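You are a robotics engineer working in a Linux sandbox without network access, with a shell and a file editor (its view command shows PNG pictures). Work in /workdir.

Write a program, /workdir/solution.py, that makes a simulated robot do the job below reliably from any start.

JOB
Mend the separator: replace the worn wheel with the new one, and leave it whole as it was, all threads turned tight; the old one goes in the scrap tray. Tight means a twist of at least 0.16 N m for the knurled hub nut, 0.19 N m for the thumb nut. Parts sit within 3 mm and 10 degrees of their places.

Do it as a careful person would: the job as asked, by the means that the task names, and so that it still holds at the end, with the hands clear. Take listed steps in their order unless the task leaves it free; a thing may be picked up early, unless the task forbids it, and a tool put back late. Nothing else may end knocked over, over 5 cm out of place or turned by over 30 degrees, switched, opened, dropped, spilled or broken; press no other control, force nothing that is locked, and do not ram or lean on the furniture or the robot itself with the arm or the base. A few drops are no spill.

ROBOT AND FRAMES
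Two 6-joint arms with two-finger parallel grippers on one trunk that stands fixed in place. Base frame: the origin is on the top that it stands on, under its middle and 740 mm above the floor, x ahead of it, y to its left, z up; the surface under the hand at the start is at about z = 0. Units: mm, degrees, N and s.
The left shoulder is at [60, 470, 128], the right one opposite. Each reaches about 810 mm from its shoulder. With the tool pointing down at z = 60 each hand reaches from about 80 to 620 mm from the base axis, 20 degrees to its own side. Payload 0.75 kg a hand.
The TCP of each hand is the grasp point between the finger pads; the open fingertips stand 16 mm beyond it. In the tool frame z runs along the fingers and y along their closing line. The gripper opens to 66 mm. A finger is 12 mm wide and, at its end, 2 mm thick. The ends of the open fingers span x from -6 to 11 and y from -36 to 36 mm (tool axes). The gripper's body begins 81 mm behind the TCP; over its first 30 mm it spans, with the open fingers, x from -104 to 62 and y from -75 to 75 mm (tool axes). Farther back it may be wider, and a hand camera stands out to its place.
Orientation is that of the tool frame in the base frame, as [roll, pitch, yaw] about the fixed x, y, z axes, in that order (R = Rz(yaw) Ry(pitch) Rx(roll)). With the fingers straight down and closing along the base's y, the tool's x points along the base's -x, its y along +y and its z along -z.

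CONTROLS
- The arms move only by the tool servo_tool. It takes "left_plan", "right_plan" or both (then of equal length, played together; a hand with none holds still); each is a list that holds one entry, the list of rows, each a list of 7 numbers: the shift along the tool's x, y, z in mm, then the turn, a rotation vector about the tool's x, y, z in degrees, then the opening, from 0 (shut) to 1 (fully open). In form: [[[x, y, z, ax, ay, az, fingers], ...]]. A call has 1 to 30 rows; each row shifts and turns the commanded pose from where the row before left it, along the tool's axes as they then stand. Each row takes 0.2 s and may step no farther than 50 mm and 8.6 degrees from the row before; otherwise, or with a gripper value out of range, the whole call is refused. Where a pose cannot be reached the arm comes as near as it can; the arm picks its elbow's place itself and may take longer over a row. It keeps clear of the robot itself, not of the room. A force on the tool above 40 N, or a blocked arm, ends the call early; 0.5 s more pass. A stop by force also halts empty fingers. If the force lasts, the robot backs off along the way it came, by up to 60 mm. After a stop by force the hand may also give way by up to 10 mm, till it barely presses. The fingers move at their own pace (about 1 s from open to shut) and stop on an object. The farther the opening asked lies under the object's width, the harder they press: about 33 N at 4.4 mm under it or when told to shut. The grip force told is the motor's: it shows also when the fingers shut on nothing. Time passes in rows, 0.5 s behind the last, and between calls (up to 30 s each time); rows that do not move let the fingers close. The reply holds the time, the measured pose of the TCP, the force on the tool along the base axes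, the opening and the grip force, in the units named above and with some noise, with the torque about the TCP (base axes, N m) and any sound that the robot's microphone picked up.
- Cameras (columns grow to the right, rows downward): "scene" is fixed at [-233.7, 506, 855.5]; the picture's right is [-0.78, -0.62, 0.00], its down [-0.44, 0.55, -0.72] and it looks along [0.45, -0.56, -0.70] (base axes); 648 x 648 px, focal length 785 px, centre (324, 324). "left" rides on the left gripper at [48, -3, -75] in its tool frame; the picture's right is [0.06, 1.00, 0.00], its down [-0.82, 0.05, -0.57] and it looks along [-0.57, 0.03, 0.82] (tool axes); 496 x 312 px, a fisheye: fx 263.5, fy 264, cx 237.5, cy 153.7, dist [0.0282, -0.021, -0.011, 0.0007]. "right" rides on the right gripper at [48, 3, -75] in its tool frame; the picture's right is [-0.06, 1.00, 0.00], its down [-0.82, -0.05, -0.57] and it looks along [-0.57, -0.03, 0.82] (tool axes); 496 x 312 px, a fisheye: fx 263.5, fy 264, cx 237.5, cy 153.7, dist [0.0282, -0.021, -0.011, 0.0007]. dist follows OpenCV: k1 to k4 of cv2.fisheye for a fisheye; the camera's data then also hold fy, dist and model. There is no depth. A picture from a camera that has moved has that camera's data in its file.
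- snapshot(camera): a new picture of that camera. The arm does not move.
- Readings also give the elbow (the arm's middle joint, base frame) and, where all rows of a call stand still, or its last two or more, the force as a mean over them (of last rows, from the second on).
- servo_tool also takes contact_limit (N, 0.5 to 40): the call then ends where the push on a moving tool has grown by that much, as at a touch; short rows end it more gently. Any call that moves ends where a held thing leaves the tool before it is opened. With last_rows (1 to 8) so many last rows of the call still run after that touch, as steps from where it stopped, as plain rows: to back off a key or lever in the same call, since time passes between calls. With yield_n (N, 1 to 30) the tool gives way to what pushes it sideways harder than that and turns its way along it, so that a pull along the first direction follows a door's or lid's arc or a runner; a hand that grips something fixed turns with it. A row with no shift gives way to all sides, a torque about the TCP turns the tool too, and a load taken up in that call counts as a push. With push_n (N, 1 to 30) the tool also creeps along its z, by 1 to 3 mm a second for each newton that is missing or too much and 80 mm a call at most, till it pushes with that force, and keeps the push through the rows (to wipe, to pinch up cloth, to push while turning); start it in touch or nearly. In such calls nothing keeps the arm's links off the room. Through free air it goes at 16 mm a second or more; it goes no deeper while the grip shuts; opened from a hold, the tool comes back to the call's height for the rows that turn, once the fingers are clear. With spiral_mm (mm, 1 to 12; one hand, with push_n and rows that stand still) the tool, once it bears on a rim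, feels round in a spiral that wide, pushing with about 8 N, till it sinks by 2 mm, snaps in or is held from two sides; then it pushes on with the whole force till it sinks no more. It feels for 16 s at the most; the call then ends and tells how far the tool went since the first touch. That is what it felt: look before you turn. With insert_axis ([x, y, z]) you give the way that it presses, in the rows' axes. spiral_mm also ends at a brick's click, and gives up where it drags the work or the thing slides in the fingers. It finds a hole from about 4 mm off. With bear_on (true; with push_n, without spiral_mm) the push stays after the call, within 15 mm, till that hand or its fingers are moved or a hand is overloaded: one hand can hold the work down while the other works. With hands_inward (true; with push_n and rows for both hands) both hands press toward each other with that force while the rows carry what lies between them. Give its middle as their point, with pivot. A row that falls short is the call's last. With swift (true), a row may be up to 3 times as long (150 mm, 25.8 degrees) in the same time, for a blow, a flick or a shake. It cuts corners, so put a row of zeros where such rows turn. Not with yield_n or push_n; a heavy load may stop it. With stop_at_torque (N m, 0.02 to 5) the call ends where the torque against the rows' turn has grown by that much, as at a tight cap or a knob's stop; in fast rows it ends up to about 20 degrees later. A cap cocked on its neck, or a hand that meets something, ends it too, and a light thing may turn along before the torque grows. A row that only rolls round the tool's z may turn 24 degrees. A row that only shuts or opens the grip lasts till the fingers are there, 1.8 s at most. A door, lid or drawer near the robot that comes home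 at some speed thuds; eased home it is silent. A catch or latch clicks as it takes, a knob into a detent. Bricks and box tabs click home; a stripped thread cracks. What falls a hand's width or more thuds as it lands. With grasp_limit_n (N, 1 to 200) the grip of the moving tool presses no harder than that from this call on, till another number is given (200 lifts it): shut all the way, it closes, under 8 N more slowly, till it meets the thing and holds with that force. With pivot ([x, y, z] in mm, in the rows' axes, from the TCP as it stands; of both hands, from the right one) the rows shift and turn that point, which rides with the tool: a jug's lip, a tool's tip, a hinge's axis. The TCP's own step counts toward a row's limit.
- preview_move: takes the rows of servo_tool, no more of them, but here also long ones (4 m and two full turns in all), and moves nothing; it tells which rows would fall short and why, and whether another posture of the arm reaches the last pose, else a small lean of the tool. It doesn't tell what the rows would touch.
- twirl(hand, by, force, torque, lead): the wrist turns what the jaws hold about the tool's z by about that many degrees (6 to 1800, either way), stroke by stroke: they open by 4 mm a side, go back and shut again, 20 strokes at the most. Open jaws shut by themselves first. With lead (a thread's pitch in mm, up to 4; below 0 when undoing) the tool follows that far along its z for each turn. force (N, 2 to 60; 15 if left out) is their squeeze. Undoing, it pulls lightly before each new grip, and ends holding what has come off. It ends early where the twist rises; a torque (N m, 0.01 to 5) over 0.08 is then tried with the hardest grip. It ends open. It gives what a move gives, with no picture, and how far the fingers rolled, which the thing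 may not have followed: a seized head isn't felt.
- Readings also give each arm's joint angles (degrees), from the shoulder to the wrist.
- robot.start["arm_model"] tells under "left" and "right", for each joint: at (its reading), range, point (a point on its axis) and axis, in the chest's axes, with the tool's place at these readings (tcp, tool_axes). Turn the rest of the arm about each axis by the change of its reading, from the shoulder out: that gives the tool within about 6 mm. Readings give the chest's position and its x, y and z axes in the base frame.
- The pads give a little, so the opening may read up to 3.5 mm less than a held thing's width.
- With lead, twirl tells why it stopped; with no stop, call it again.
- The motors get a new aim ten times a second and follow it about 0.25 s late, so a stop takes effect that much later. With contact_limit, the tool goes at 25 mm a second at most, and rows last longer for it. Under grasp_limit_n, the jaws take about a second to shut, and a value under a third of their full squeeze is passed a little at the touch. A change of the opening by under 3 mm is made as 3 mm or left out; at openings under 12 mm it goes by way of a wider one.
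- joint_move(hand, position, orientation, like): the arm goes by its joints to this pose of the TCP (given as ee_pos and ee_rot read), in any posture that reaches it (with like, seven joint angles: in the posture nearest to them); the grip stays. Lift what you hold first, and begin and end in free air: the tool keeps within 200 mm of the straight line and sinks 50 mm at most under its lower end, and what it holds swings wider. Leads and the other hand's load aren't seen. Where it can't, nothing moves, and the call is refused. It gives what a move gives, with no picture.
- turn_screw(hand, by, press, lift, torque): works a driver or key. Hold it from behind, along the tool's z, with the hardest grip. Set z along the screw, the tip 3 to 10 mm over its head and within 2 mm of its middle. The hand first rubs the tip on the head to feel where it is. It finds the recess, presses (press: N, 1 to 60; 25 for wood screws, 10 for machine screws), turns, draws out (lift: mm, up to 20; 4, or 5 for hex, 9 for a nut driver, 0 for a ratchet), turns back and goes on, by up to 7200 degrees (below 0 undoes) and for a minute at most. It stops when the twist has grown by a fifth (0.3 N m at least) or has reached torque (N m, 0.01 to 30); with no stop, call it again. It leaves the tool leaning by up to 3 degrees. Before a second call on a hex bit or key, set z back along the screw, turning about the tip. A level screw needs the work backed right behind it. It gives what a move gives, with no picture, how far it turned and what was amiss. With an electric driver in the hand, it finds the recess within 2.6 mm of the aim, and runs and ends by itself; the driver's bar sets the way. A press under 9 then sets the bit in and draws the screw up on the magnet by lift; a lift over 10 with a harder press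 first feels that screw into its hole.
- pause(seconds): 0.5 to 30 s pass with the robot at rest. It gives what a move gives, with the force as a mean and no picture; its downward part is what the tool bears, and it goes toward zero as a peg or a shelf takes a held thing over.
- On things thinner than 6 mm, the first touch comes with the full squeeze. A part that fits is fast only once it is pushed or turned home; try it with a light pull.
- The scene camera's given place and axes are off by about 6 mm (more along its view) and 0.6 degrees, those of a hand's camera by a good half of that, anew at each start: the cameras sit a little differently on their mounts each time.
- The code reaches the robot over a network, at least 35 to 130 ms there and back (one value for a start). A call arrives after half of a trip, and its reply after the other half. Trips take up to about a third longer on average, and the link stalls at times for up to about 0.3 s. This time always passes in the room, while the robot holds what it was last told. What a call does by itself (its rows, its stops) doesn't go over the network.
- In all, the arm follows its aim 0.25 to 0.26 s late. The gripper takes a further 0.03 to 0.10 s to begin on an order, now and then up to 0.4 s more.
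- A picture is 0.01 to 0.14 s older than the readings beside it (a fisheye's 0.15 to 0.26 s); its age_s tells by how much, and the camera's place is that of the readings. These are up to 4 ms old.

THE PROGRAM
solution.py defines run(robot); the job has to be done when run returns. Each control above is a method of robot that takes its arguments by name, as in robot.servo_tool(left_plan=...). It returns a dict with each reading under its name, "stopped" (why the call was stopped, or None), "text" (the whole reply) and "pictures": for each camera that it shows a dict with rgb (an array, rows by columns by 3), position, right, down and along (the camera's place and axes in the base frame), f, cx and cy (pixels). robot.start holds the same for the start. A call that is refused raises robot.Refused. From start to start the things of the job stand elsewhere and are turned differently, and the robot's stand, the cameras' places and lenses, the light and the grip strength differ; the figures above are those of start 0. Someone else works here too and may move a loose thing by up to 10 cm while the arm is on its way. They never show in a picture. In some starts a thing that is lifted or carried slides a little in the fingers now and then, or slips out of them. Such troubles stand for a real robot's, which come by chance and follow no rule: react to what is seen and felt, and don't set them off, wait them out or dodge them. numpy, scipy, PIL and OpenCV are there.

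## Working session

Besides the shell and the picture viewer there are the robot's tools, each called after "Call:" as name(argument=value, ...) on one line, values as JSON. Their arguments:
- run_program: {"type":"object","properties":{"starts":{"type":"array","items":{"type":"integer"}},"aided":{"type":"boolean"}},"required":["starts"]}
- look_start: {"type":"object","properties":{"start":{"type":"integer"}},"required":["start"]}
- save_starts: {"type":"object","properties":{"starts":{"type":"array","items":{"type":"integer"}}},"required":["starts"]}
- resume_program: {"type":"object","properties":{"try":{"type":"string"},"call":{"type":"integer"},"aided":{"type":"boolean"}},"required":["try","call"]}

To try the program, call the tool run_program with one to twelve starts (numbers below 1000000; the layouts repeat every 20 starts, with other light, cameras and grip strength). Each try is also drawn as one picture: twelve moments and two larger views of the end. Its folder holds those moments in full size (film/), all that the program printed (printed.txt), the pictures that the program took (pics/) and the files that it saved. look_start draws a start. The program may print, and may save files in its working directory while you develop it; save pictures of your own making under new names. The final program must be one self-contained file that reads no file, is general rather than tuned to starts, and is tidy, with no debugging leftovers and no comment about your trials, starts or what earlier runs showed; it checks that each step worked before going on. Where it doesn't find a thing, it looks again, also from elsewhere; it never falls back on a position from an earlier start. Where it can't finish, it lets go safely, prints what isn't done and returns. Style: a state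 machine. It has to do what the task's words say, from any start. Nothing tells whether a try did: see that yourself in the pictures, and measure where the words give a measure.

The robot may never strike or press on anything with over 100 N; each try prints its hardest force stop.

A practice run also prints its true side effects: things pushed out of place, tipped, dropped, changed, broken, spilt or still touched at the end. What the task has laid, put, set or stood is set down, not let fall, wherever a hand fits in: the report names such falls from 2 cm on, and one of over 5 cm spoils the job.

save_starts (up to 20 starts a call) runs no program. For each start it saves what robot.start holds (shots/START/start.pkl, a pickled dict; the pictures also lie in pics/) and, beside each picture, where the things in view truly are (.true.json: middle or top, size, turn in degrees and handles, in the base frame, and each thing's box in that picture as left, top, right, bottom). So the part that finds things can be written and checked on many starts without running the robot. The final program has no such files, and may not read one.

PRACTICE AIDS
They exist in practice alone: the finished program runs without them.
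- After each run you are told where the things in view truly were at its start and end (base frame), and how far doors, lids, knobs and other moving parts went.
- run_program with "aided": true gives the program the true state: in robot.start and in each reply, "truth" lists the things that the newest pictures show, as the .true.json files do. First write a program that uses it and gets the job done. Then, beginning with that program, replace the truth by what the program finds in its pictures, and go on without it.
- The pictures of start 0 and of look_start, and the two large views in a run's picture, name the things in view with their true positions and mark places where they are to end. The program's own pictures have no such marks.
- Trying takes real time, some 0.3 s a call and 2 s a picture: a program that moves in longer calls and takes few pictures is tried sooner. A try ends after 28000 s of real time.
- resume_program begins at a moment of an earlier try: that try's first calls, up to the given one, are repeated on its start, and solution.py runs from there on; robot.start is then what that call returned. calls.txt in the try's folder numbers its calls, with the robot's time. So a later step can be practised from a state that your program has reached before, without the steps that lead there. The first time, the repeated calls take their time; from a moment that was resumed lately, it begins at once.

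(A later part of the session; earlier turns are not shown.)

```bash
cd /workdir && cat src/a_head.py src/b_geom.py src/c_shape.py src/d_parts.py
```

```text
"""Mend the screw separator: take it apart, change the wheel, and build it up again.

The hand cameras do all the measuring. Edge models of the separator, of its parts and of the
robot's own fingers are fitted to their pictures; the same fits calibrate each arm's joints and
camera mount. Units are mm, degrees, N and s; a pose is a 4 x 4 matrix.
"""
from functools import cached_property
from itertools import chain

import cv2
import numpy as np
from scipy.spatial.transform import Rotation


# ---------------------------------------------------------------------------------- geometry

def rot(turn):
    """Rotation matrix of a rotation vector."""
    return cv2.Rodrigues(np.radians(np.asarray(turn, float)))[0]


def rotvec(matrix):
    return Rotation.from_matrix(matrix[:3, :3]).as_rotvec(degrees=True)


def pose(place=(0, 0, 0), turn=(0, 0, 0)):
    matrix = np.eye(4)
    matrix[:3, :3] = rot(turn)
    matrix[:3, 3] = place
    return matrix


def upright(place, yaw=0.0):
    return pose(place, (0, 0, yaw))


def hand_down(place, yaw=0.0):
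    """Tool pose with the fingers straight down; at yaw 0 its camera looks ahead of the robot."""
    return upright(place, yaw) @ np.diag([-1.0, 1.0, -1.0, 1.0])


def inverse(matrix):
    out = np.eye(4)
    out[:3, :3] = matrix[:3, :3].T
    out[:3, 3] = -matrix[:3, :3].T @ matrix[:3, 3]
    return out


def carry(matrix, points):
    return np.asarray(points, float) @ matrix[:3, :3].T + matrix[:3, 3]


def shifted(matrix, shift=(0, 0, 0), turn=(0, 0, 0)):
    """The pose moved along, and turned in place about, the axes of the frame it is given in."""
    out = matrix.copy()
    out[:3, :3] = rot(turn) @ matrix[:3, :3]
    out[:3, 3] += shift
    return out


def difference(to, start):
    """Shift and turn that lead from one pose to another, for `shifted`."""
    return np.r_[to[:3, 3] - start[:3, 3], rotvec(to[:3, :3] @ start[:3, :3].T)]


def wrap(angle, period=360.0):
    return (angle + period / 2) % period - period / 2


def yaw_of(matrix):
    """Turn about the vertical, of an upright thing or of a hand that points down."""
    return float(np.degrees(np.arctan2(-matrix[0, 1], matrix[1, 1])))


def lean_of(matrix):
    return float(np.degrees(np.arccos(np.clip(matrix[2, 2], -1, 1))))


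def norm(vector):
    return np.linalg.norm(vector, axis=-1)


def unit(vector):
    return vector / (norm(vector)[..., None] + 1e-12)


class Lens:
    """Pinhole or fisheye projection; `error` is focal length in percent and centre in pixels."""

    def __init__(self, data, error=(0.0, 0.0, 0.0)):
        self.focal = np.array([data["f"], data.get("fy", data["f"])]) * (1 + error[0] / 100)
        self.centre = np.array([data["cx"] + error[1], data["cy"] + error[2]])
        self.bend = data["dist"] if data.get("model") == "fisheye" else None

    def _stretch(self, angle):
        square, k = angle * angle, self.bend
        return 1 + square * (k[0] + square * (k[1] + square * (k[2] + square * k[3])))

    def project(self, points):
        if self.bend is None:
            return points[..., :2] / np.maximum(points[..., 2:], 1.0) * self.focal + self.centre
        radius = np.hypot(points[..., 0], points[..., 1]) + 1e-9
        angle = np.minimum(np.arctan2(radius, points[..., 2]), 1.4)
        scale = angle * self._stretch(angle) / radius
        return points[..., :2] * scale[..., None] * self.focal + self.centre

    def rays(self, pixels):
        flat = (np.asarray(pixels, float) - self.centre) / self.focal
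        if self.bend is None:
            return unit(np.concatenate([flat, np.ones_like(flat[..., :1])], -1))
        radius = norm(flat) + 1e-9
        angle = radius
        for _ in range(6):
            angle = radius / self._stretch(angle)
        side = flat * (np.sin(angle) / radius)[..., None]
        return np.concatenate([side, np.cos(angle)[..., None]], -1)


# ------------------------------------------------------------------------------- edge models

GREY, RED, WARM, COLD = range(4)            # picture channels in which an edge is sought
ANY, FAR, NEAR = 0, -1, 1                   # on which side of a thing an edge counts
DARK, BLACK, EITHER = (GREY, -1), (RED, -1), (GREY, 0)
AMBER, BLUE, DULL = (WARM, 1), (COLD, 1), (WARM, -1)


class Shape:
    """A rigid thing: points on its edges, and solids that hide what lies behind them.

    An edge's `look` is a channel and whether its inner side is higher (1) or lower (-1) in it.
    """

    def __init__(self):
        self.edges = np.zeros((0, 13))      # point, tangent, outward, channel, sign, side, weight
        self.walls = []                     # upright cylinders, whose outline depends on the eye
        self.drums = []
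        self.boxes = []

    @staticmethod
    def _rows(points, tangents, outward, look, side, weight):
        rows = np.empty((len(points), 13))
        rows[:, 0:3], rows[:, 3:6], rows[:, 6:9] = points, tangents, outward
        rows[:, 9:] = (*look, side, weight)
        return rows

    @classmethod
    def _straight(cls, start, end, outward, look, side, weight, step):
        start, end = np.array(start, float), np.array(end, float)
        count = max(2, int(norm(end - start) / step))
        points = start + np.outer((np.arange(count) + 1) / (count + 1), end - start)
        return cls._rows(points, unit(end - start), outward, look, side, weight)

    def line(self, start, end, outward, look, side=ANY, weight=1.0, step=4.0):
        rows = self._straight(start, end, outward, look, side, weight, step)
        self.edges = np.vstack([self.edges, rows])
        return self

    def rim(self, radius, z, look, side=ANY, at=(0, 0), weight=1.0):
        count = int(np.clip(3 * radius + 6, 12, 64))
        angle = (np.arange(count) + 0.5) * 2 * np.pi / count
        outward = np.stack([np.cos(angle), np.sin(angle), 0 * angle], 1)
        rows = self._rows(np.r_[at, z] + radius * outward, np.cross((0, 0, 1), outward), outward,
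                          look, side, weight)
        self.edges = np.vstack([self.edges, rows])
        return self

    def frame(self, half_x, half_y, z, look, side=ANY, weight=1.0, corner=0.0):
        for s in (1, -1):
            x, y, cut = s * half_x, s * half_y, s * corner
            self.line((x, cut - y, z), (x, y - cut, z), (s, 0, 0), look, side, weight)
            self.line((cut - x, y, z), (x - cut, y, z), (0, s, 0), look, side, weight)
        return self

    def wall(self, radius, low, high, look, at=(0, 0), weight=1.0):
        self.walls.append((np.array(at, float), radius, low, high, look, weight))
        return self

    def drum(self, radius, low, high, at=(0, 0)):
        self.drums.append((*at, radius, low, high))
        return self

    def box(self, low, high):
        self.boxes.append((np.array(low, float), np.array(high, float)))
        return self

    def outline(self, eye):
        """The edge points that count when the thing is seen from `eye`."""
        facing = ((eye - self.edges[:, :3]) * self.edges[:, 6:9]).sum(1)
        parts = [self.edges[self.edges[:, 11] * facing >= 0]]
        for at, radius, low, high, look, weight in self.walls:
            away = eye[:2] - at
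            if norm(away) > 1.6 * radius:
                for s in (1, -1):
                    angle = np.arctan2(away[1], away[0]) + s * np.arccos(radius / norm(away))
                    outward = np.array([np.cos(angle), np.sin(angle), 0])
                    foot = at + radius * outward[:2]
                    parts.append(self._straight((*foot, low), (*foot, high), outward, look, ANY,
                                                weight, 3.5))
        return np.vstack(parts)

    def hides(self, points, eye, grow=-0.4):
        """Which points lie behind this thing's solids, these grown by `grow`."""
        way = eye - points + 1e-9
        hidden = np.zeros(len(points), bool)
        for x, y, radius, low, high in self.drums:
            off = points[:, :2] - (x, y)
            a, b = (way[:, :2] ** 2).sum(1), (off * way[:, :2]).sum(1)
            root = np.sqrt(np.maximum(b * b - a * ((off ** 2).sum(1) - (radius + grow) ** 2), 0))
            ends = (np.array([[low - grow], [high + grow]]) - points[:, 2]) / way[:, 2]
            enter = np.maximum(np.maximum((-b - root) / a, ends.min(0)), 0)
            hidden |= enter < np.minimum(np.minimum((root - b) / a, ends.max(0)), 1)
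        for low, high in self.boxes:
            ends = np.stack([(low - grow - points) / way, (high + grow - points) / way])
            hidden |= np.maximum(ends.min(0).max(1), 0) < np.minimum(ends.max(0).min(1), 1)
        return hidden


    def gap(self, points):
        """The least distance from any of the points to this thing's solids."""
        gaps = [norm(np.maximum(np.maximum(low - points, points - high), 0)) for low, high in self.boxes]
        for x, y, radius, low, high in self.drums:
            beyond = norm(points[:, :2] - (x, y)) - radius, np.maximum(low - points[:, 2], points[:, 2] - high)
            gaps.append(np.hypot(*np.maximum(beyond, 0)))
        return float(np.min(gaps))

    @cached_property
    def radius(self):
        return float(norm(self.corners[:, :2]).max())

    @cached_property
    def corners(self):
        """Points all round the lower and upper edges of the solids."""
        angle = np.arange(12) * np.pi / 6
        points = [np.c_[x + radius * np.cos(angle), y + radius * np.sin(angle), np.full(12, z)]
                  for x, y, radius, *heights in self.drums for z in heights]
        for low, high in self.boxes:
            counts = np.ceil((high - low) / 14).astype(int) + 1
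            points.append(np.stack(np.meshgrid(*map(np.linspace, low, high, counts)), -1).reshape(-1, 3))
        return np.vstack(points)

TIP = 16.0                                  # the fingertips stand this far beyond the TCP
FULL_OPEN = 66.0
# Corners of a finger in the tool frame, with y counted outward from its gripping face.
FINGER_TIP = np.array([(-0.89, -0.1, 16.03), (6.58, -0.06, 16.06)])
FINGER_BACK = np.array([(-24.55, 6.51, -48.64), (-0.89, -0.1, 16.03)])
FINGER_FRONT = np.array([(7.94, -0.16, 20.91), (18.74, 24.22, -34.06)])


def finger_points(points, opening, side):
    return (points + (0, opening / 2, 0)) * (1, side, 1)


def fingers_shape(opening):
    shape = Shape()
    for s in (1, -1):
        shape.line(*finger_points(FINGER_TIP, opening, s), (0, -s, 0), DARK, step=1.2)
        shape.line(*finger_points(FINGER_BACK, opening, s), (0, -s, 0), DARK, step=3.0)
        shape.line(*finger_points(FINGER_FRONT, opening, s), (0, s, 0), DARK, step=3.0)
    return shape


def hand_points(opening):
    """Points on the underside of the gripper's body, its camera and its fingers (tool frame)."""
    points = [(x, y, -81) for x in np.linspace(-104, 62, 15) for y in np.linspace(-75, 75, 13)]
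    points += [(x, y, -62) for x in (36, 54, 72) for y in (-24, -8, 8, 24)]
    for up in range(0, 97, 8):
        thick = 2 + 0.44 * up
        points += [(x, s * (opening / 2 + y), TIP - up) for s in (1, -1) for y in (0, thick / 2, thick)
                   for x in (-1 - 0.3 * up, 3, 7 + 0.22 * up)]
    return np.array(points, float)


# Each thing has its origin in the middle of its underside.

POST = 52.0                                 # the guard's two posts stand this far from the spindle
STUD_TOP, SPINDLE_TOP, PIN_TOP, PLATE_TOP = 126.5, 92.5, 58.5, 50.0
PIN_ARM = 22.0                              # the drive pin stands this far toward the robot
TRAY_FLOOR = 4.0


def base_shape():
    shape = Shape().box((-47.3, -72, 0), (47.3, 72, 49.6)).drum(4, 50, SPINDLE_TOP)
    shape.box((-8, -92, 0), (8, 92, 8)).box((-72, -56, 18), (-47, -44, 32)).box((29, -6, 48), (92, 6, 64))
    shape.frame(47.3, 72.05, 49.6, EITHER, FAR).frame(47.3, 72.05, 49.6, EITHER, NEAR, 0.6)
    for y in (POST, -POST):
        shape.drum(7, 50, 112, (0, y)).drum(3, 112, STUD_TOP, (0, y))
        shape.wall(6.9, 52, 110, EITHER, (0, y), 0.4)
    return shape


def guard_shape():
    shape = Shape().box((-27.7, -67.8, 0.4), (27.7, 67.8, 5.2)).drum(8.7, 14, 24.1).drum(6.5, 5, 14)
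    shape.frame(27.65, 67.8, 5.2, AMBER, FAR).frame(27.65, 67.8, 0.45, AMBER, NEAR)
    return shape.rim(8.67, 24.1, BLACK, FAR).wall(8.67, 14, 24, BLACK)


def thumb_nut_shape():
    shape = Shape().drum(12.3, 4.7, 16).drum(8, 0, 5).wall(12.6, 5, 16, BLACK)
    return shape.rim(12.3, 16, BLACK, FAR).rim(12.3, 4.7, BLACK, NEAR).rim(3.22, 16, DARK, weight=2)


def hub_nut_shape():
    shape = Shape().drum(14.2, 0, 16).rim(4.25, 16, DARK, weight=2.5)
    return shape.rim(14.15, 16, EITHER, NEAR).rim(14.4, 16, EITHER, FAR, weight=0.5)


def collar_shape():
    shape = Shape().drum(12.3, 0, 11).rim(4.38, 11, DARK, weight=2).rim(12.6, 11, BLUE, FAR)
    return shape.rim(12.5, 11, EITHER, NEAR, weight=0.5).rim(12.3, 0, BLUE, NEAR, weight=0.7)


def wheel_shape(worn):
    shape = Shape().drum(27.7, 0, 10).drum(14.8, 10, 22).rim(4.5, 22, DARK, weight=1.5)
    shape.rim(15.15, 22, EITHER, weight=0.6).rim(27.8 if worn else 28.3, 10, AMBER)
    if not worn:
        shape.rim(2.5, 10, DARK, at=(-PIN_ARM, 0))
        for yaw in np.arange(22.5, 360, 45):
            for s in (1, -1):
                ends = carry(upright((0, 0, 10), yaw), [(23.5, s, 0), (28, s, 0)])
                shape.line(*ends, rot((0, 0, yaw)) @ (0, s, 0), DULL, weight=0.7)
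    return shape


def tray_shape():
    shape = Shape().box((-50, -65, 0), (50, 65, TRAY_FLOOR))
    for s in (1, -1):
        shape.box((56 * s - 3, -74, 12), (56 * s + 3, 74, 30)).box((-59, 71 * s - 3, 12), (59, 71 * s + 3, 30))
    shape.frame(59, 74, 30, DARK, FAR, corner=12).frame(59, 74, 29, EITHER, NEAR, 0.6, corner=12)
    return shape.frame(55, 70, 29, DARK, NEAR, 0.6, corner=12)


def trunk_shape(shoulders):
    """The robot's camera pole and the feet of its arms."""
    shape = Shape().drum(51, 0, 58).drum(33, 58, 97)
    for z in range(97, 500, 30):
        shape.drum(19, z, z + 30, (-0.3 * (z - 90), 0))
    for x, y, _ in shoulders:
        shape.drum(110, 0, 15, (x, y)).drum(70, 0, 180, (x, y))
    return shape


SEATED, LOOSE, HELD, SCRAPPED, LOST = "seated", "loose", "held", "scrapped", "lost"
ANY_TURN = sorted(range(-165, 181, 15), key=abs)
WHEEL_TURNS = (-60, 60, -75, 75, -90, 90, -105, 105, -120)      # fingers clear of both posts


class Part:
    """A loose part of the separator, and what is known of its whereabouts."""

    def __init__(self, name, shape, seat, hold, width, turns=ANY_TURN, period=0, pitch=0.0, twist=0.0):
        self.name, self.shape = name, shape
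        self.seat = pose(seat)              # its place, in the separator's frame
        self.peg = STUD_TOP if seat[2] > SPINDLE_TOP else SPINDLE_TOP
        self.hold, self.width = hold, width     # the TCP's height over its origin; its width there
        self.turns = turns                  # the hand's yaws on it, the best first
        self.period = period                # the turn after which it looks alike; 0 if round
        self.pitch, self.twist = pitch, twist   # of a nut's thread, and what makes it tight
        self.where, self.pose, self.tight = SEATED, None, False

    def grasp(self, placed, yaw, above=0.0):
        """The tool's pose on it: a nut lies near the wrist's axis, all else amid the pads."""
        tool = hand_down(placed[:3, 3] + (0, 0, self.hold + above), yaw)
        return tool @ pose((-0.6 if self.pitch else -2.5, 0, 0))
```

```bash
cd /workdir && cat src/e_vision.py src/f_arm.py
```

```text
# ------------------------------------------------------------------------------------ vision

class Picture:
    """A picture, balanced to a grey table, in the channels that the edge models use."""

    def __init__(self, data):
        self.data = {key: value for key, value in data.items() if key != "rgb"}
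        rgb = data["rgb"].astype(np.float32)
        self.height, self.width = rgb.shape[:2]
        level = rgb.mean(2)
        plain = (np.ptp(rgb, axis=2) < 0.25 * level) & (level > 0.8 * np.percentile(level, 60))
        if plain.sum() > 500:
            rgb *= 130 / np.median(rgb[plain], axis=0)
        self.rgb = rgb
        warm = 300 * (rgb[..., 0] - rgb[..., 2]) / (rgb.sum(2) + 30)
        self.channels = [rgb.mean(2), rgb[..., 0].copy(), warm, -warm]
        self.blocked = np.zeros(rgb.shape[:2], np.uint8)
        self._slopes = {}

    def block_fingers(self, lens, from_tool, opening, margin=3):
        """Mark the pixels that the hand's own fingers fill."""
        self.blocked[:] = 0
        for s in (1, -1):
            back, front = (lens.project(carry(from_tool, np.linspace(*finger_points(line, opening, s), 12)))
                           for line in (FINGER_BACK, FINGER_FRONT))
            outer = self.width * (0.5 + s)
            corners = [*back, *front, (outer, front[-1, 1] - 12), (outer, 2 * self.height),
                       back[0] + 4 * (back[0] - back[1])]
            cv2.fillPoly(self.blocked, [np.round(corners).astype(np.int32)], 1)
        self.blocked = cv2.dilate(self.blocked, np.ones((2 * margin + 1,) * 2))

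    def _index(self, pixels):
        index = np.clip(np.round(pixels), 0, (self.width - 1, self.height - 1)).astype(int)
        return index[..., 1], index[..., 0]

    def shows(self, pixels, fingers=False):
        inside = ((pixels > 3) & (pixels < (self.width - 4, self.height - 4))).all(-1)
        return inside if fingers else inside & (self.blocked[self._index(pixels)] == 0)

    def at(self, image, pixels):
        return image[self._index(pixels)]

    def agreement(self, edges, pixels, normals, blur=1.4):
        """How well the picture's slope at these pixels suits the edges, from 0 to 1."""
        result = np.zeros(pixels.shape[:-1])
        for channel in np.unique(edges[:, 9]).astype(int):
            if (channel, blur) not in self._slopes:
                soft = cv2.GaussianBlur(self.channels[channel], (0, 0), blur)
                slope = np.stack(np.gradient(soft)[::-1], -1)
                self._slopes[channel, blur] = slope / (norm(slope)[..., None] + 3.5 / blur)
            mine = edges[:, 9] == channel
            fall = -(self.at(self._slopes[channel, blur], pixels[..., mine, :]) * normals[mine]).sum(-1)
            sign = edges[mine, 10]
            result[..., mine] = np.where(sign == 0, np.abs(fall), np.maximum(sign * fall, 0)) ** 2
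        return result

    def find_edges(self, edges, pixels, normals, reach):
        """Offset and strength of the best edge along each normal, within `reach` pixels."""
        steps = np.arange(-reach - 1.5, reach + 1.51, 0.5)
        across = normals[:, None, ::-1] * (-1, 1)
        profile = np.zeros((len(pixels), len(steps)))
        for channel in np.unique(edges[:, 9]).astype(int):
            mine = edges[:, 9] == channel
            path = pixels[mine, None] + steps[:, None] * normals[mine, None]
            for side in (-1, 0, 1):
                where = (path + side * across[mine]).astype(np.float32)
                profile[mine] += cv2.remap(self.channels[channel], where, None, cv2.INTER_CUBIC,
                                           borderMode=cv2.BORDER_REPLICATE) / 3
        fall = (profile[:, :-4] - profile[:, 4:]) / 2
        fall = np.where(edges[:, 10:11] == 0, np.abs(fall), fall * edges[:, 10:11])
        before, here, after, steps = fall[:, :-2], fall[:, 1:-1], fall[:, 2:], steps[3:-3]
        peak = (here >= before) & (here > after) & (here > 2.0)
        merit = peak * np.minimum(here, 25) * np.exp(-0.5 * (steps / (0.6 * reach)) ** 2)
        best = np.arange(len(merit)), merit.argmax(1)
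        bend = np.minimum(before[best] - 2 * here[best] + after[best], -1e-6)
        offset = steps[best[1]] + np.clip(0.25 * (before[best] - after[best]) / bend, -0.5, 0.5)
        return offset, here[best] * peak[best]


def seen_edges(picture, lens, things, index):
    """Visible edge points of one of the things, with their pixels and outward normals.

    A thing is a shape with its pose in the camera's frame; a shape without solids is the fingers.
    """
    shape, placed = things[index]
    edges = shape.outline(inverse(placed)[:3, 3])
    points = carry(placed, edges[:, :3])
    pixels = lens.project(points)
    keep = np.ones(len(edges), bool)
    if picture is not None:
        keep = picture.shows(pixels, fingers=not shape.drums and not shape.boxes)
    for number, (other, where) in enumerate(things):
        back = inverse(where)
        keep &= ~other.hides(carry(back, points), back[:3, 3], -0.4 if number == index else 0.6)
    edges, pixels = edges[keep], pixels[keep]
    along, outward = (lens.project(carry(placed, edges[:, :3] + 0.2 * edges[:, k:k + 3])) - pixels
                      for k in (3, 6))
    normals = unit(along[:, ::-1] * (1, -1))
    return edges, pixels, normals * np.where((normals * outward).sum(1) < 0, -1, 1)[:, None]


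def grid(*spans):
    """All combinations of (half width, step) spans, one a row."""
    axes = [np.arange(-round(half / step), round(half / step) + 1) * step for half, step in spans]
    return np.stack(np.meshgrid(*axes, indexing="ij"), -1).reshape(-1, len(spans)).astype(float)


def fit_edges(picture, scene, mean, covariance, start=None, reaches=(5, 4, 3, 2, 2), fitted=None):
    """Fit the unknowns of `scene` to a picture, under a Gaussian prior.

    `scene` maps the unknowns to a lens and a list of things; the first `fitted` of these are
    measured, and the rest only hide them. Gives the unknowns, their covariance, and for each
    measured thing the share of its edge points that were found, and their number.
    """
    prior = np.linalg.inv(covariance)
    x = np.array(mean if start is None else start, float)
    information, support = prior, []
    for reach in reaches:
        lens, things = scene(x)
        found, support = [], []
        for index in range(len(things) if fitted is None else fitted):
            edges, pixels, normals = seen_edges(picture, lens, things, index)
            if len(edges) == 0:
                support.append((0.0, 0))
                continue
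            offset, strength = picture.find_edges(edges, pixels, normals, reach)
            weight = np.minimum(strength / 10, 1) * edges[:, 12]
            found.append((index, edges[:, :3], pixels + offset[:, None] * normals, normals, weight))
            hit = (strength > 3) & (np.abs(offset) < 1.0)
            support.append((float(hit @ edges[:, 12] / edges[:, 12].sum()), len(edges)))
        if not found:
            break

        def misfit(values):
            lens, things = scene(values)
            return np.concatenate([((lens.project(carry(things[i][1], points)) - goal) * normals).sum(1)
                                   for i, points, goal, normals, _ in found])

        error = misfit(x)
        slope = np.stack([(misfit(x + step) - error) / 0.01 for step in 0.01 * np.eye(len(x))], 1)
        trust = np.concatenate([entry[4] for entry in found]) / (0.4 * reach) ** 2
        change = np.zeros(len(x))
        for _ in range(5):
            weight = trust / (1 + ((error + slope @ change) / (0.22 * reach)) ** 2)
            information = prior + slope.T @ (slope * weight[:, None])
            change = -np.linalg.solve(information, slope.T @ (weight * error) + prior @ (x - mean))
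        x = x + change
    return x, np.linalg.inv(information), support



class View:
    """A picture with its lens and its camera's pose. Things are shapes with base-frame poses."""

    def __init__(self, picture, lens, camera):
        self.picture, self.lens, self.camera = picture, lens, camera
        self.to_camera = inverse(camera)

    def near(self, things):
        return [(shape, self.to_camera @ placed) for shape, placed in things]

    def scores(self, things, shifts, blur=1.4, most=400, anywhere=False):
        """How well the first thing lies on the picture at each of these shifts, from 0 to 1."""
        things = self.near(things)
        edges, _, normals = seen_edges(None if anywhere else self.picture, self.lens, things, 0)
        if len(edges) < 8:
            return np.zeros(len(shifts))
        edges, normals = edges[::len(edges) // most + 1], normals[::len(edges) // most + 1]
        points = carry(things[0][1], edges[:, :3]) + (shifts @ self.camera[:3, :3])[:, None]
        pixels = self.lens.project(points)
        weight = self.picture.shows(pixels, fingers=not anywhere) * edges[:, 12]
        total = (self.picture.agreement(edges, pixels, normals, blur) * weight).sum(1)
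        return total / np.maximum(weight.sum(1), 0.75 * edges[:, 12].sum())

    def search(self, shape, centre, reach, yaws=(0.0,), count=3):
        """The likeliest upright poses of a thing within `reach` of a point, as (score, pose)."""
        grain = min(shape.radius / 14, 4.5)
        tile = min(2 * reach, 90.0)
        found = []
        for middle in centre + grid(*[(max(reach - tile / 2, 0), tile)] * 2, (0, 1)):
            ahead = carry(self.to_camera, middle)
            if ahead[2] < 0.4 * norm(ahead) or norm(middle - centre) > reach + tile / 2:
                continue
            size = norm(ahead) / self.lens.focal[0]
            blur = max(1.4, round(0.7 * grain / size))
            shifts = grid(*[(tile / 2, 1.3 * blur * size)] * 2, (0, 1))
            pixels = self.lens.project(carry(self.to_camera, middle + shifts))
            shifts = shifts[self.picture.shows(pixels, fingers=True)]
            for yaw in yaws if len(shifts) else ():
                scores = self.scores([(shape, upright(middle, yaw))], shifts, blur, 60, True)
                found.append((float(scores.max()), upright(middle + shifts[scores.argmax()], yaw)))
        best = []
        for score, placed in sorted(found, key=lambda entry: -entry[0]):
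            apart = all(norm(placed[:3, 3] - other[:3, 3]) > shape.radius for _, other in best)
            if apart and len(best) < count:
                best.append((score, placed))
        return best

    def best_turn(self, shape, placed, turns):
        """The pose, turned about its own axis to lie best on the picture."""
        poses = [placed @ upright((0, 0, 0), turn) for turn in turns]
        return max(poses, key=lambda one: self.scores([(shape, one)], np.zeros((1, 3)))[0])

    def fit(self, shape, guess, spread, others=(), start=None, pivot=None, reaches=(6, 4, 3, 2, 2)):
        """A thing's pose, and the share of its edges that bear it out.

        `spread` tells how far it may be shifted along, and turned about, the axes of the pose
        `pivot`, which are otherwise those of the base at the guess.
        """
        pivot = pose(guess[:3, 3]) if pivot is None else pivot
        others, local = self.near(others), inverse(pivot) @ guess

        def placed(x):
            return pivot @ pose(x[:3], x[3:]) @ local

        first = np.zeros(6) if start is None else np.r_[start, 0, 0, 0]
        x, _, support = fit_edges(self.picture,
                                  lambda x: (self.lens, [(shape, self.to_camera @ placed(x)), *others]),
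                                  np.zeros(6), np.diag(np.square(spread)), first, reaches, fitted=1)
        share, count = support[0]
        return placed(x), share * min(1.0, count / (0.4 * len(shape.edges)))


# -------------------------------------------------------------------------------------- arms

JOINTS = [0, 1, 3, 4, 5, 6]                 # the six of the seven listed joints that move
FRICTION = np.array([0.3, 0.65, 0.45, 0.35, 0.4, 0.2])   # how far each joint trails its command
WRIST_LIMIT = 164.0

# An arm's calibration: its parts, and how far each may lie from nought before anything is seen.
OFFSETS, SAG, STAND = slice(0, 6), slice(6, 8), slice(8, 11)
MOUNT_SHIFT, MOUNT_TURN, LENS, SITE = slice(11, 14), slice(14, 17), slice(17, 20), slice(20, 23)
SPREAD = np.r_[1, 1.2, 1.2, 2.5, 2, 2.5, 0.4, 0.4, 1.5, 0.2, 0.2,
               3, 3, 6, 0.4, 0.4, 0.4, 0.6, 1.5, 1.5, 20, 20, 10]
SLACK = np.array([0.3, 0.3, 0.3, 0.1, 0.1, 0.1])         # what is left in any single picture


class Trouble(Exception):
    """A step can't be finished."""


def camera_pose(data):
    placed = pose(data["position"])
    axes = np.array([data["right"], data["down"], data["along"]], float).T
    placed[:3, :3] = Rotation.from_matrix(axes).as_matrix()
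    return placed


class Arm:
    """One arm with its camera. Poses are true ones, as far as the calibration knows them."""

    def __init__(self, robot, side):
        self.robot, self.side = robot, side
        start = robot.start
        model = start["arm_model"][side]
        chest = np.array(start["chest position"], float)
        self.axes = unit(np.array(model["axis"], float)[JOINTS])
        self.points = np.array(model["point"], float)[JOINTS] + chest
        self.zero = np.array(model["at"], float)[JOINTS]
        self.limits = np.array(model["range"], float)[JOINTS]
        self.tool = pose(np.array(model["tcp"]) + chest)
        self.tool[:3, :3] = Rotation.from_matrix(np.array(model["tool_axes"]).T).as_matrix()
        _, self.shoulder, elbow, _, wrist, _ = self.points
        self.length = norm(elbow - self.shoulder) + norm(wrist - elbow)
        self.hand_length = norm(self.tool[:3, 3] - wrist)
        data = start["pictures"][side]
        self.lens_data = {key: value for key, value in data.items() if key != "rgb"}
        self.nominal_mount = inverse(self.read_pose(start)) @ camera_pose(data)
        self.values = np.zeros(len(SPREAD))
        self.covariance = np.diag(SPREAD ** 2)
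        self.calibrated = False
        self.grip = 1.0
        self.load, self.offset = None, None     # the part held, and its pose in the tool's frame
        self.take(start)
        self.command = self.joints.copy()

    # kinematics

    def chain(self, joints):
        """Tool pose at these joint angles, and how it moves with each of them."""
        placed, axes, points = np.eye(4), [], []
        for axis, point, angle in zip(self.axes, self.points, joints - self.zero):
            axes.append(placed[:3, :3] @ axis)
            points.append(placed[:3, :3] @ point + placed[:3, 3])
            link = pose(turn=axis * angle)
            link[:3, 3] = point - link[:3, :3] @ point
            placed = placed @ link
        placed = placed @ self.tool
        axes = np.array(axes)
        return placed, np.vstack([np.radians(np.cross(axes, placed[:3, 3] - points)).T, axes.T])

    def true_pose(self, joints, values=None):
        values = self.values if values is None else values
        lever = self.chain(joints)[1][2, 1:3]
        bent = joints + values[OFFSETS]
        bent[1:3] += values[SAG] * (lever + (7.5, 5.0)) / 3
        rise, roll, pitch = values[STAND]
        return pose((0, 0, rise), (roll, pitch, 0)) @ self.chain(bent)[0]

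    def solve(self, target, joints):
        """Joint angles near `joints` that give a pose."""
        for _ in range(40):
            error = difference(target, self.true_pose(joints))
            if norm(error) < 0.01:
                return joints
            slope = self.chain(joints)[1]
            step = np.linalg.solve(slope.T @ slope + 1e-3 * np.eye(6), slope.T @ error)
            joints = joints + step * min(1.0, 15 / np.abs(step).max())
        raise Trouble(f"the {self.side} hand can't reach {np.round(target[:3, 3])}")

    def bearing(self, place):
        return float(np.degrees(np.arctan2(place[1] - self.shoulder[1], place[0] - self.shoulder[0])))

    def wrist(self, placed):
        """How far the wrist is turned in a pose, counted as its yaw is."""
        return wrap(yaw_of(placed) - self.bearing(placed[:3, 3]))

    def within_reach(self, place, spare=9.0):
        """The nearest place at the same height where the hand can point down."""
        rise = place[2] + self.hand_length - self.shoulder[2]
        farthest = np.sqrt(max((self.length - spare) ** 2 - rise ** 2, 300.0 ** 2))
        way = place[:2] - self.shoulder[:2]
        return np.r_[self.shoulder[:2] + unit(way) * np.clip(norm(way), 200, farthest), place[2]]

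    def reaches(self, target, spare=17.0):
        place = target[:3, 3]
        return norm(self.within_reach(place, spare) - place) < 0.1 and abs(self.wrist(target)) < WRIST_LIMIT - 8

    # readings

    def read_pose(self, reply):
        placed = pose(reply[self.side + "_ee_pos"])
        placed[:3, :3] = Rotation.from_euler("xyz", reply[self.side + "_ee_rot"], degrees=True).as_matrix()
        return placed

    def take(self, reply):
        """Note the readings of a reply. The read pose tells the joints more finely than their own."""
        rough = np.array(reply[self.side + "_joint angles"], float)[JOINTS]
        placed, slope = self.chain(rough)
        trust = slope.T * (100, 100, 100, 400, 400, 400)
        error = difference(self.read_pose(reply), placed)
        self.joints = rough + np.linalg.solve(trust @ slope + 100 * np.eye(6), trust @ error)
        self.opening = reply[self.side + "_opening"]
        self.force = np.array(reply[self.side + "_wrist_force"], float)
        self.moment = np.array(reply[self.side + "_moment"], float)
        self.stopped, self.text = reply["stopped"], reply["text"]

    @property
    def pose(self):
        return self.true_pose(self.joints)

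    @property
    def place(self):
        return self.pose[:3, 3]

    @property
    def load_pose(self):
        return self.pose @ self.offset

    def mount(self, values):
        return self.nominal_mount @ pose(values[MOUNT_SHIFT], values[MOUNT_TURN])

    def grips(self, part):
        return part.width - 6 < self.opening < part.width + 2

    # motion

    def play(self, rows, pressing=False, **options):
        """Run rows with the present grip. The command is taken to stay near the joints, unless
        the hand is pressing on something."""
        rows = [[*map(float, row), float(self.grip)] for row in rows]
        for first in range(0, len(rows), 30):
            plan = {self.side + "_plan": [rows[first:first + 30]]}
            self.take(self.robot.servo_tool(**plan, **options))
            if self.stopped:
                break
        stopped = self.stopped
        if stopped or "out of reach" in self.text:
            self.command = self.joints.copy()
        elif not pressing:
            self.command = self.joints + np.clip(self.command - self.joints, -1.3 * FRICTION, 1.3 * FRICTION)
        surprise = stopped and "asked" not in stopped and "spiral_mm" not in options
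        if self.load and surprise:
            self.take(self.robot.pause(seconds=0.5))
        if self.load and not self.grips(self.load):
            part, self.load = self.load, None
            part.where, part.pose = LOST, self.load_pose
            raise Trouble(f"the {part.name} has slipped out of the fingers")
        if surprise:
            raise Trouble(stopped)

    def rows_to(self, goals, step):
        """Servo rows that lead the command through these joint angles on straight lines."""
        rows, here = [], self.chain(self.command)[0]
        for goal in goals:
            start = here
            way = difference(self.chain(goal)[0], start)
            count = int(np.ceil(max(norm(way[:3]) / step, norm(way[3:]) / 8.3, 1e-6)))
            for share in np.arange(1, count + 1) / count:
                there = shifted(start, share * way[:3], share * way[3:])
                row = inverse(here) @ there
                rows.append([*row[:3, 3], *rotvec(row)])
                here = there
        self.command = goals[-1]
        return rows

    def move(self, *targets, step=32.0, rest=0, **options):
        """Go through the poses on straight lines, leading each joint by its friction at the end."""
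        goals, joints, here = [], self.joints, self.pose
        for target in targets:
            way = difference(target, here)
            for share in (0.4, 0.8, 1.0):
                before = joints
                joints = self.solve(shifted(here, share * way[:3], share * way[3:]), joints)
            goals.append(joints)
            here = target
        heading = np.clip((joints - before) / 0.015, -1, 1)
        trail = np.clip(self.command - self.joints, -1.3 * FRICTION, 1.3 * FRICTION)
        goals[-1] = joints + np.where(trail * heading > 0.8 * FRICTION, trail, 0.8 * FRICTION * heading)
        self.play(self.rows_to(goals, step) + [np.zeros(6)] * rest, **options)

    def settle(self, target, within=0.7, height=1.2, tries=6):
        """Correct the pose until it lies this near the target, sideways and in height."""
        for _ in range(tries):
            error = difference(target, self.pose)
            if norm(error[:2]) < within and abs(error[2]) < height and norm(error[3:]) < 1.0:
                return
            self.move(target, rest=1)

    def nudge(self, shift, step=3.0, **options):
        """Shift the command, whether or not the hand can follow."""
        slope = self.chain(self.command)[1]
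        goal = self.command + np.linalg.solve(slope, np.r_[shift, 0, 0, 0])
        self.play(self.rows_to([goal], step), pressing=True, **options)

    def roll(self, turn, step=24.0, rest=0, **options):
        """Turn the wrist alone, anticlockwise as seen from above."""
        count = max(1, int(np.ceil(abs(turn) / step)))
        self.command = self.command + np.r_[0, 0, 0, 0, 0, turn * np.sign(self.axes[5, 2])]
        self.play([(0, 0, 0, 0, 0, -turn / count)] * count + [np.zeros(6)] * rest, **options)

    def lower(self, target, floor, limit=6.0):
        """Go down toward a pose till the hand meets something; a stop above `floor` is tried twice."""
        for _ in range(4):
            before = self.place[2]
            self.move(target, step=3.5, contact_limit=limit)
            if not self.stopped or self.place[2] < floor or self.place[2] > before - 1:
                return

    def open(self, width=FULL_OPEN, **options):
        self.load = None
        self.grip = float(np.clip(width / FULL_OPEN, 0, 1))
        self.play([np.zeros(6)], **options)

    def shut(self, force=200):
        self.grip = 0.0
        self.play([np.zeros(6)] * 2, grasp_limit_n=force)

    # seeing

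    def view(self, data=None):
        picture = Picture(data or self.robot.snapshot(camera=self.side)["pictures"][self.side])
        lens, mount = Lens(self.lens_data, self.values[LENS]), self.mount(self.values)
        picture.block_fingers(lens, inverse(mount), self.opening)
        return View(picture, lens, self.pose @ mount)

    def learn(self, picture, things, start, reaches=(6, 4, 3, 2, 2)):
        """Improve the calibration on a picture, if most of the edges sought are found in it.

        `things` maps the calibration and the tool's pose to shapes with their base-frame poses.
        """
        known = len(self.values)
        memory = {}

        def scene(x):
            key = x[:STAND.stop].tobytes()
            if key not in memory:
                memory[key] = self.true_pose(self.joints, x)
            tool = shifted(memory[key], x[known:known + 3], x[known + 3:])
            to_camera = inverse(tool @ self.mount(x))
            return (Lens(self.lens_data, x[LENS]),
                    [(shape, to_camera @ placed) for shape, placed in things(x, tool)])

        covariance = np.diag(np.r_[self.values * 0, SLACK] ** 2)
        covariance[:known, :known] = self.covariance
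        x, covariance, support = fit_edges(picture, scene, np.r_[self.values, np.zeros(6)], covariance,
                                           np.r_[start, np.zeros(6)], reaches)
        shares, counts = np.array(support).T
        if counts.sum() < 50 or shares @ counts < 0.65 * counts.sum():
            return False
        self.values = x[:known]
        self.covariance = covariance[:known, :known] + np.diag((0.004 * SPREAD * (SPREAD < 10)) ** 2)
        return True

    def find_fingers(self, data=None):
        """Calibrate the camera's mount on the open fingers."""
        view, shape = self.view(data), fingers_shape(self.opening)
        view.picture.blocked[:] = 0
        shifts = grid((11, 1), (11, 1), (18, 2))
        scores = view.scores([(shape, self.pose)], shifts @ view.camera[:3, :3].T)
        start = self.values.copy()
        start[MOUNT_SHIFT] -= shifts[scores.argmax()]
        return self.learn(view.picture, lambda values, tool: [(shape, tool)], start, (5, 4, 3, 2, 2))
```

```bash
cd /workdir && cat src/g_bench.py
```

```text
# ------------------------------------------------------------------------------------- bench

WORK_MIDDLE, WORK_REACH = np.array([250.0, 60.0, 0.0]), 380.0     # the part of the table searched
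HOVER = 45.0                                # a hand looks at a part from this far above its grasp
ON_TABLE = (4, 4, 1.2, 0.6, 0.6, 8)         # how far a thing that stands may lie from a sighting
ON_SEAT = (0.5, 0.5, 4, 1.5, 1.5, 3)
# Looks at the separator that calibrate an arm: how far back, how high, and the hand's yaw.
CALIBRATION = ((45, 225, 0), (85, 190, 0), (50, 195, 50), (50, 195, -60), (35, 185, 0))


def site_of(values):
    x, y, yaw = values[SITE]
    return upright((x, y, 0), yaw)


class Bench:
    """What stands where; how the hands get about in it, and how they find things."""

    def __init__(self, robot):
        self.robot = robot
        self.left, self.right = Arm(robot, "left"), Arm(robot, "right")
        self.trunk = trunk_shape([self.left.shoulder, self.right.shoulder])
        self.base, self.site = base_shape(), None
        self.tray = Part("scrap tray", tray_shape(), (0, 0, 0), 0, 0, period=180)
        self.worn = Part("worn wheel", wheel_shape(True), (0, 0, PLATE_TOP), 29, 30, WHEEL_TURNS)
        self.wheel = Part("new wheel", wheel_shape(False), (0, 0, PLATE_TOP), 29, 30, WHEEL_TURNS, 360)
        self.guard = Part("wheel guard", guard_shape(), (0, 0, 112), 31.5, 17.5, period=180)
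        self.stack = [                      # all that goes on after the wheel, in its order
            Part("spacer collar", collar_shape(), (0, 0, 72), 19, 25),
            Part("hub nut", hub_nut_shape(), (0, 0, 83), 21, 29.5, pitch=1.25, twist=0.16),
            self.guard,
            Part("right thumb nut", thumb_nut_shape(), (0, -POST, 117), 22.5, 25.5, pitch=1.0, twist=0.19),
            Part("left thumb nut", thumb_nut_shape(), (0, POST, 117), 22.5, 25.5, pitch=1.0, twist=0.19)]
        self.parts = [self.worn, self.wheel, *self.stack]
        self.wheel.where = self.tray.where = LOST
        self.unknown = []                   # what a hand has met where nothing was known to be

    def seat(self, part):
        return self.site @ part.seat

    def things(self, but=None):
        """All that is known to stand on the table, as shapes with their poses."""
        known = [] if self.site is None else [(self.base, self.site)]
        return known + [(part.shape, part.pose) for part in (*self.parts, self.tray)
                        if part is not but and part.pose is not None and part.where not in (HELD, LOST)]

    def hiding(self, arm, but):
        """All that may hide a thing from an arm's camera."""
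        held = [(arm.load.shape, arm.load_pose)] if arm.load and arm.load is not but else []
        return self.things(but) + held

    # getting about

    def gap(self, points, but=None):
        """How far these points stay from all that stands about."""
        middle, gaps = points.mean(0), [50.0]
        span = norm(points[:, :2] - middle[:2]).max() + 50
        for shape, placed in [(self.trunk, np.eye(4)), *self.things(but), *self.unknown]:
            if norm(placed[:2, 3] - middle[:2]) < span + shape.radius:
                gaps.append(shape.gap(carry(inverse(placed), points)))
        return min(gaps)

    def hand_gap(self, tool, part):
        """The room round a hand that opens on a part."""
        return self.gap(carry(tool, hand_points(part.width + 12)), part)

    def route(self, arm, target):
        """Poses that lead to a target: across at the lowest clear height, and round the pole."""
        points = hand_points(max(arm.opening, arm.grip * FULL_OPEN))
        if arm.load:
            points = np.vstack([points, carry(arm.offset, arm.load.shape.corners)])
        here = arm.pose
        ends = [(one[:3, 3], arm.wrist(one)) for one in (here, target)]
        aside = (ends[0][0] + ends[1][0]) / 2
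        aside[0] = max(aside[0], 190)
        lowest, best = max(here[2, 3], target[2, 3]), (-1.0, None)
        for level in [lowest, *(z for z in (100, 140, 170, 185, 210) if z > lowest + 5)]:
            for stops in (ends, [ends[0], (aside, ends[0][1]), (aside, ends[1][1]), ends[1]]):
                way = []
                for (start, begin), (end, finish) in zip(stops, stops[1:]):
                    count = int(max(norm((end - start)[:2]) / 30, abs(finish - begin) / 8)) + 1
                    for share in np.linspace(0, 1, count + 1)[1 if way else 0:]:
                        place = arm.within_reach(np.r_[(start + share * (end - start))[:2], level])
                        way.append(hand_down(place, arm.bearing(place) + begin + share * (finish - begin)))
                gap = min(self.gap(carry(one, points)) for one in way)
                if gap > 12:
                    return way
                if gap > best[0] + 1:
                    best = gap, way
        if best[0] < 4:
            raise Trouble(f"there is no clear way to {np.round(target[:3, 3])}")
        return best[1]

    def travel(self, arm, target, rest=0):
        other = self.right if arm is self.left else self.left
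        if abs(other.place[1] - other.shoulder[1]) > 120:
            self.withdraw(other)
        self.go(arm, target, rest)

    def go(self, arm, target, rest=0):
        way, here = self.route(arm, target), arm.pose
        way = [one for one in way if min(norm(difference(one, end)) for end in (here, target)) > 4]
        arm.move(*way, target, rest=rest)

    def withdraw(self, arm):
        """Take a hand up in front of its own shoulder, out of the other's way."""
        place = np.r_[arm.shoulder[0] + 240, 0.93 * arm.shoulder[1], 270]
        self.go(arm, hand_down(place))

    # looking

    def look_at(self, arm, place, height, aside=0.0):
        """A view of a place from above, with the hand kept to the robot's side of the separator."""
        place = np.array([place[0] - 25, place[1] + aside, height])
        place[0] = np.clip(place[0], 130, WORK_MIDDLE[0] + 90 if self.site is None else self.site[0, 3] + 40)
        if not arm.load:
            arm.grip = 1.0
        self.travel(arm, hand_down(arm.within_reach(place, 15)), rest=2)
        return arm.view()

    def nearer(self, place):
        """The arm that is to look at a place: the left one wherever it gets near."""
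        above = np.r_[place[:2], 80]
        return self.left if norm(self.left.within_reach(above) - above) < 70 else self.right

    def views(self, near=None):
        """Views of the table, one after the other, each with the middle and reach to search."""
        if near is not None:
            yield self.look_at(self.nearer(near), near, 200), np.r_[near[:2], 0], 160.0
        data = self.robot.snapshot(camera="scene")["pictures"]["scene"]
        yield View(Picture(data), Lens(data), camera_pose(data)), WORK_MIDDLE, WORK_REACH
        for arm, rows in ((self.left, (260, 60)), (self.right, (-160, -330))):
            for y in rows:
                for x in (360, 250, 140):
                    yield self.look_at(arm, (x, y), 220), np.array([x, y, 0.0]), 280.0

    def sight(self, arm, view, part, guess, reach):
        """A standing thing's pose, sought within `reach` of a guess; None if it isn't there."""
        turns = np.arange(-30, 31, 6) if part.period == 180 else (0,)
        if part.period == 180 and reach > 60:
            turns = np.arange(-90, 90, 6)
        others = self.hiding(arm, part)
        for _, placed in view.search(part.shape, guess[:3, 3], reach, yaw_of(guess) + np.array(turns)):
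            if self.taken(placed, part):
                continue
            placed, support = view.fit(part.shape, placed, ON_TABLE, others, reaches=(8, 5, 3, 2))
            if part.period == 360:
                placed = view.best_turn(part.shape, placed, np.arange(0, 360, 2.5))
                placed, support = view.fit(part.shape, placed, (1, 1, 0.5, 0.3, 0.3, 2), others)
            if support > 0.62:
                return upright(placed[:3, 3], yaw_of(placed))
        return None

    def taken(self, placed, part):
        """Whether a sighting is of another thing that is known."""
        return any(other is not part and other.where in (LOOSE, SCRAPPED)
                   and norm(other.pose[:2, 3] - placed[:2, 3]) < 0.7 * other.shape.radius
                   for other in self.parts)

    def locate(self, part):
        """Find a thing on the table: from where it was last, then from everywhere."""
        last = part.pose
        yaw = 0.0 if last is None else yaw_of(last)
        turns = np.arange(-90, 90, 9) if part is self.guard else np.arange(-18, 19, 6) if part is self.tray else (0,)
        tried = []
        for view, middle, reach in self.views(None if last is None else last[:3, 3]):
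            for score, guess in view.search(part.shape, middle, reach, yaw + np.array(turns), count=4):
                place = guess[:3, 3]
                known = self.taken(guess, part) or any(norm(place - one) < 25 for one in tried)
                if score < (0.46 if part.period == 180 else 0.39) or known or place[0] > self.site[0, 3] + 160:
                    continue
                tried.append(place)
                arm = self.ready(self.nearer(place))
                aside = -170 if arm.load else 0
                found = self.sight(arm, self.look_at(arm, place, 175, aside), part, guess, 45)
                if found is not None:
                    part.where, part.pose = LOOSE, found
                    return
        raise Trouble(f"the {part.name} can't be found")

    def see_seated(self, view, part, rise=0.0):
        """How far a part stands above its seat; None if it isn't seen there."""
        seat = self.seat(part)
        guess = shifted(seat, (0, 0, rise))
        placed, support = view.fit(part.shape, guess, ON_SEAT, self.things(part))
        return placed[2, 3] - seat[2, 3] if support > 0.6 and lean_of(placed) < 6 else None

    def see_grip(self, arm):
        """Measure the part in the fingers. Gives how far it has slid, and how far it has tipped."""
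        view, shape, tool = arm.view(), arm.load.shape, arm.pose
        guess, pinch = arm.load_pose, tool @ pose((0, 0, TIP - 3))
        shifts = grid((4.8, 0.6), (1.2, 0.6), (9, 1.5))
        scores = view.scores([(shape, guess)], shifts @ tool[:3, :3].T) - 0.004 * norm(shifts)
        start = shifts[scores.argmax()]
        if arm.load.period:
            moved = shifted(guess, tool[:3, :3] @ start)
            guess = shifted(view.best_turn(shape, moved, np.arange(-12, 12.1, 1.5)), -tool[:3, :3] @ start)
        placed, support = view.fit(shape, guess, (3, 1, 4, 1.5, 4, 3), (), start, pinch)
        change = difference(placed, guess)
        if abs(change[2]) < 1.8 and norm(change[3:5]) < 3:
            placed, support = view.fit(shape, guess, (2, 1, 0.4, 0.7, 0.7, 3), (), start * (1, 1, 0), pinch)
        if support < 0.5:
            return np.inf, np.inf
        arm.offset = inverse(tool) @ placed
        return abs(arm.offset[2, 3] - arm.load.hold), 180 - lean_of(arm.offset)

    # the separator

    def find_separator(self):
        """Find the separator by its guard, and calibrate the left arm on it."""
        start = self.left.view(self.robot.start["pictures"]["left"]), WORK_MIDDLE, WORK_REACH
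        for view, middle, reach in chain([start], self.views()):
            middle = middle + self.guard.seat[:3, 3]
            for score, guess in view.search(self.guard.shape, middle, reach, np.arange(-18, 19, 6), 1):
                if score > 0.5 and self.calibrate(self.left, guess @ inverse(self.guard.seat)):
                    return
        raise Trouble("the separator can't be found")

    def calibrate(self, arm, guess):
        """Calibrate an arm on views of the separator; the left one also fixes its place."""
        before = arm.values.copy(), arm.covariance.copy()
        mounted = sorted((part for part in self.parts if part.where == SEATED), key=lambda part: part is not self.guard)

        def things(values, _):
            site = site_of(values)
            return [(part.shape, site @ part.seat) for part in mounted] + [(self.base, site)]

        arm.values[SITE] = *guess[:2, 3], yaw_of(guess)
        if arm is self.right:
            arm.covariance[SITE, SITE] = np.diag([1.5, 1.5, 0.3]) ** 2
        good = 0
        for back, height, turn in CALIBRATION:
            site = site_of(arm.values)
            yaw = turn if arm is self.left else 70 + 0.7 * turn
            place = carry(site @ upright((0, 0, 0), yaw), (-back, 0, height))
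            arm.grip = 1.0
            self.travel(arm, hand_down(arm.within_reach(place, 15), yaw_of(site) + yaw), rest=2)
            view, start = arm.view(), arm.values.copy()
            if not good:
                shifts = grid((39, 1.5), (39, 1.5), (16, 4))
                shift = shifts[view.scores(things(start, None)[:1], shifts, most=80).argmax()]
                start[SITE][:2] += shift[:2]
                start[STAND][0] -= shift[2]
            good += arm.learn(view.picture, things, start, (10, 8, 6, 4, 3, 2, 2) if good < 2 else (6, 4, 3, 2, 2))
        if good < 4:
            arm.values, arm.covariance = before
            return False
        if arm is self.left:
            self.site = site_of(arm.values)
            for part in mounted:
                part.pose = self.seat(part)
        arm.calibrated = True
        return True

    def ready(self, arm):
        if not arm.calibrated and not self.calibrate(arm, self.site):
            raise Trouble(f"the {arm.side} arm can't be calibrated")
        return arm

    # choosing

    def grasp_for(self, arm, part, placed, yaws, room=8.0):
        """The first of these yaws at which an arm can take a part; None if there is none."""
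        for yaw in yaws:
            if (arm.reaches(part.grasp(placed, yaw, HOVER))
                    and self.hand_gap(part.grasp(placed, yaw), part) > room):
                return yaw
        return None

    def fitting_grasp(self, part, placed):
        """A yaw at which the left hand can take a part and then put it on."""
        seat = self.seat(part)
        turns = [turn for turn in part.turns
                 if not part.period or self.left.reaches(part.grasp(seat, yaw_of(seat) + turn))]
        return self.grasp_for(self.left, part, placed, yaw_of(placed) + np.array(turns))

    def free_spot(self, arm):
        """Where to stand the held part: near the separator, on the robot's side, with room round it."""
        part, centre = arm.load, self.site[:3, 3]
        spots = centre + grid((280, 20), (280, 20), (0, 1))
        spots = spots[(spots[:, 0] > 50) & (spots[:, 0] < centre[0] + 20)]
        turn = yaw_of(arm.pose) - yaw_of(arm.load_pose)
        for spot in sorted(spots, key=lambda spot: norm(spot - centre - (-40, 40, 0))):
            if self.gap(spot + np.array([(0, 0, 5), (0, 0, 20)])) < 45:
                continue
            for yaw in range(0, -360, -45):
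                placed = upright(spot, yaw - turn)
                if (self.gap(carry(placed, part.shape.corners)) > 32
                        and self.grasp_for(arm, part, placed, [yaw], 18) is not None
                        and self.fitting_grasp(part, placed) is not None):
                    return placed
        raise Trouble(f"there is no room for the {part.name}")
```

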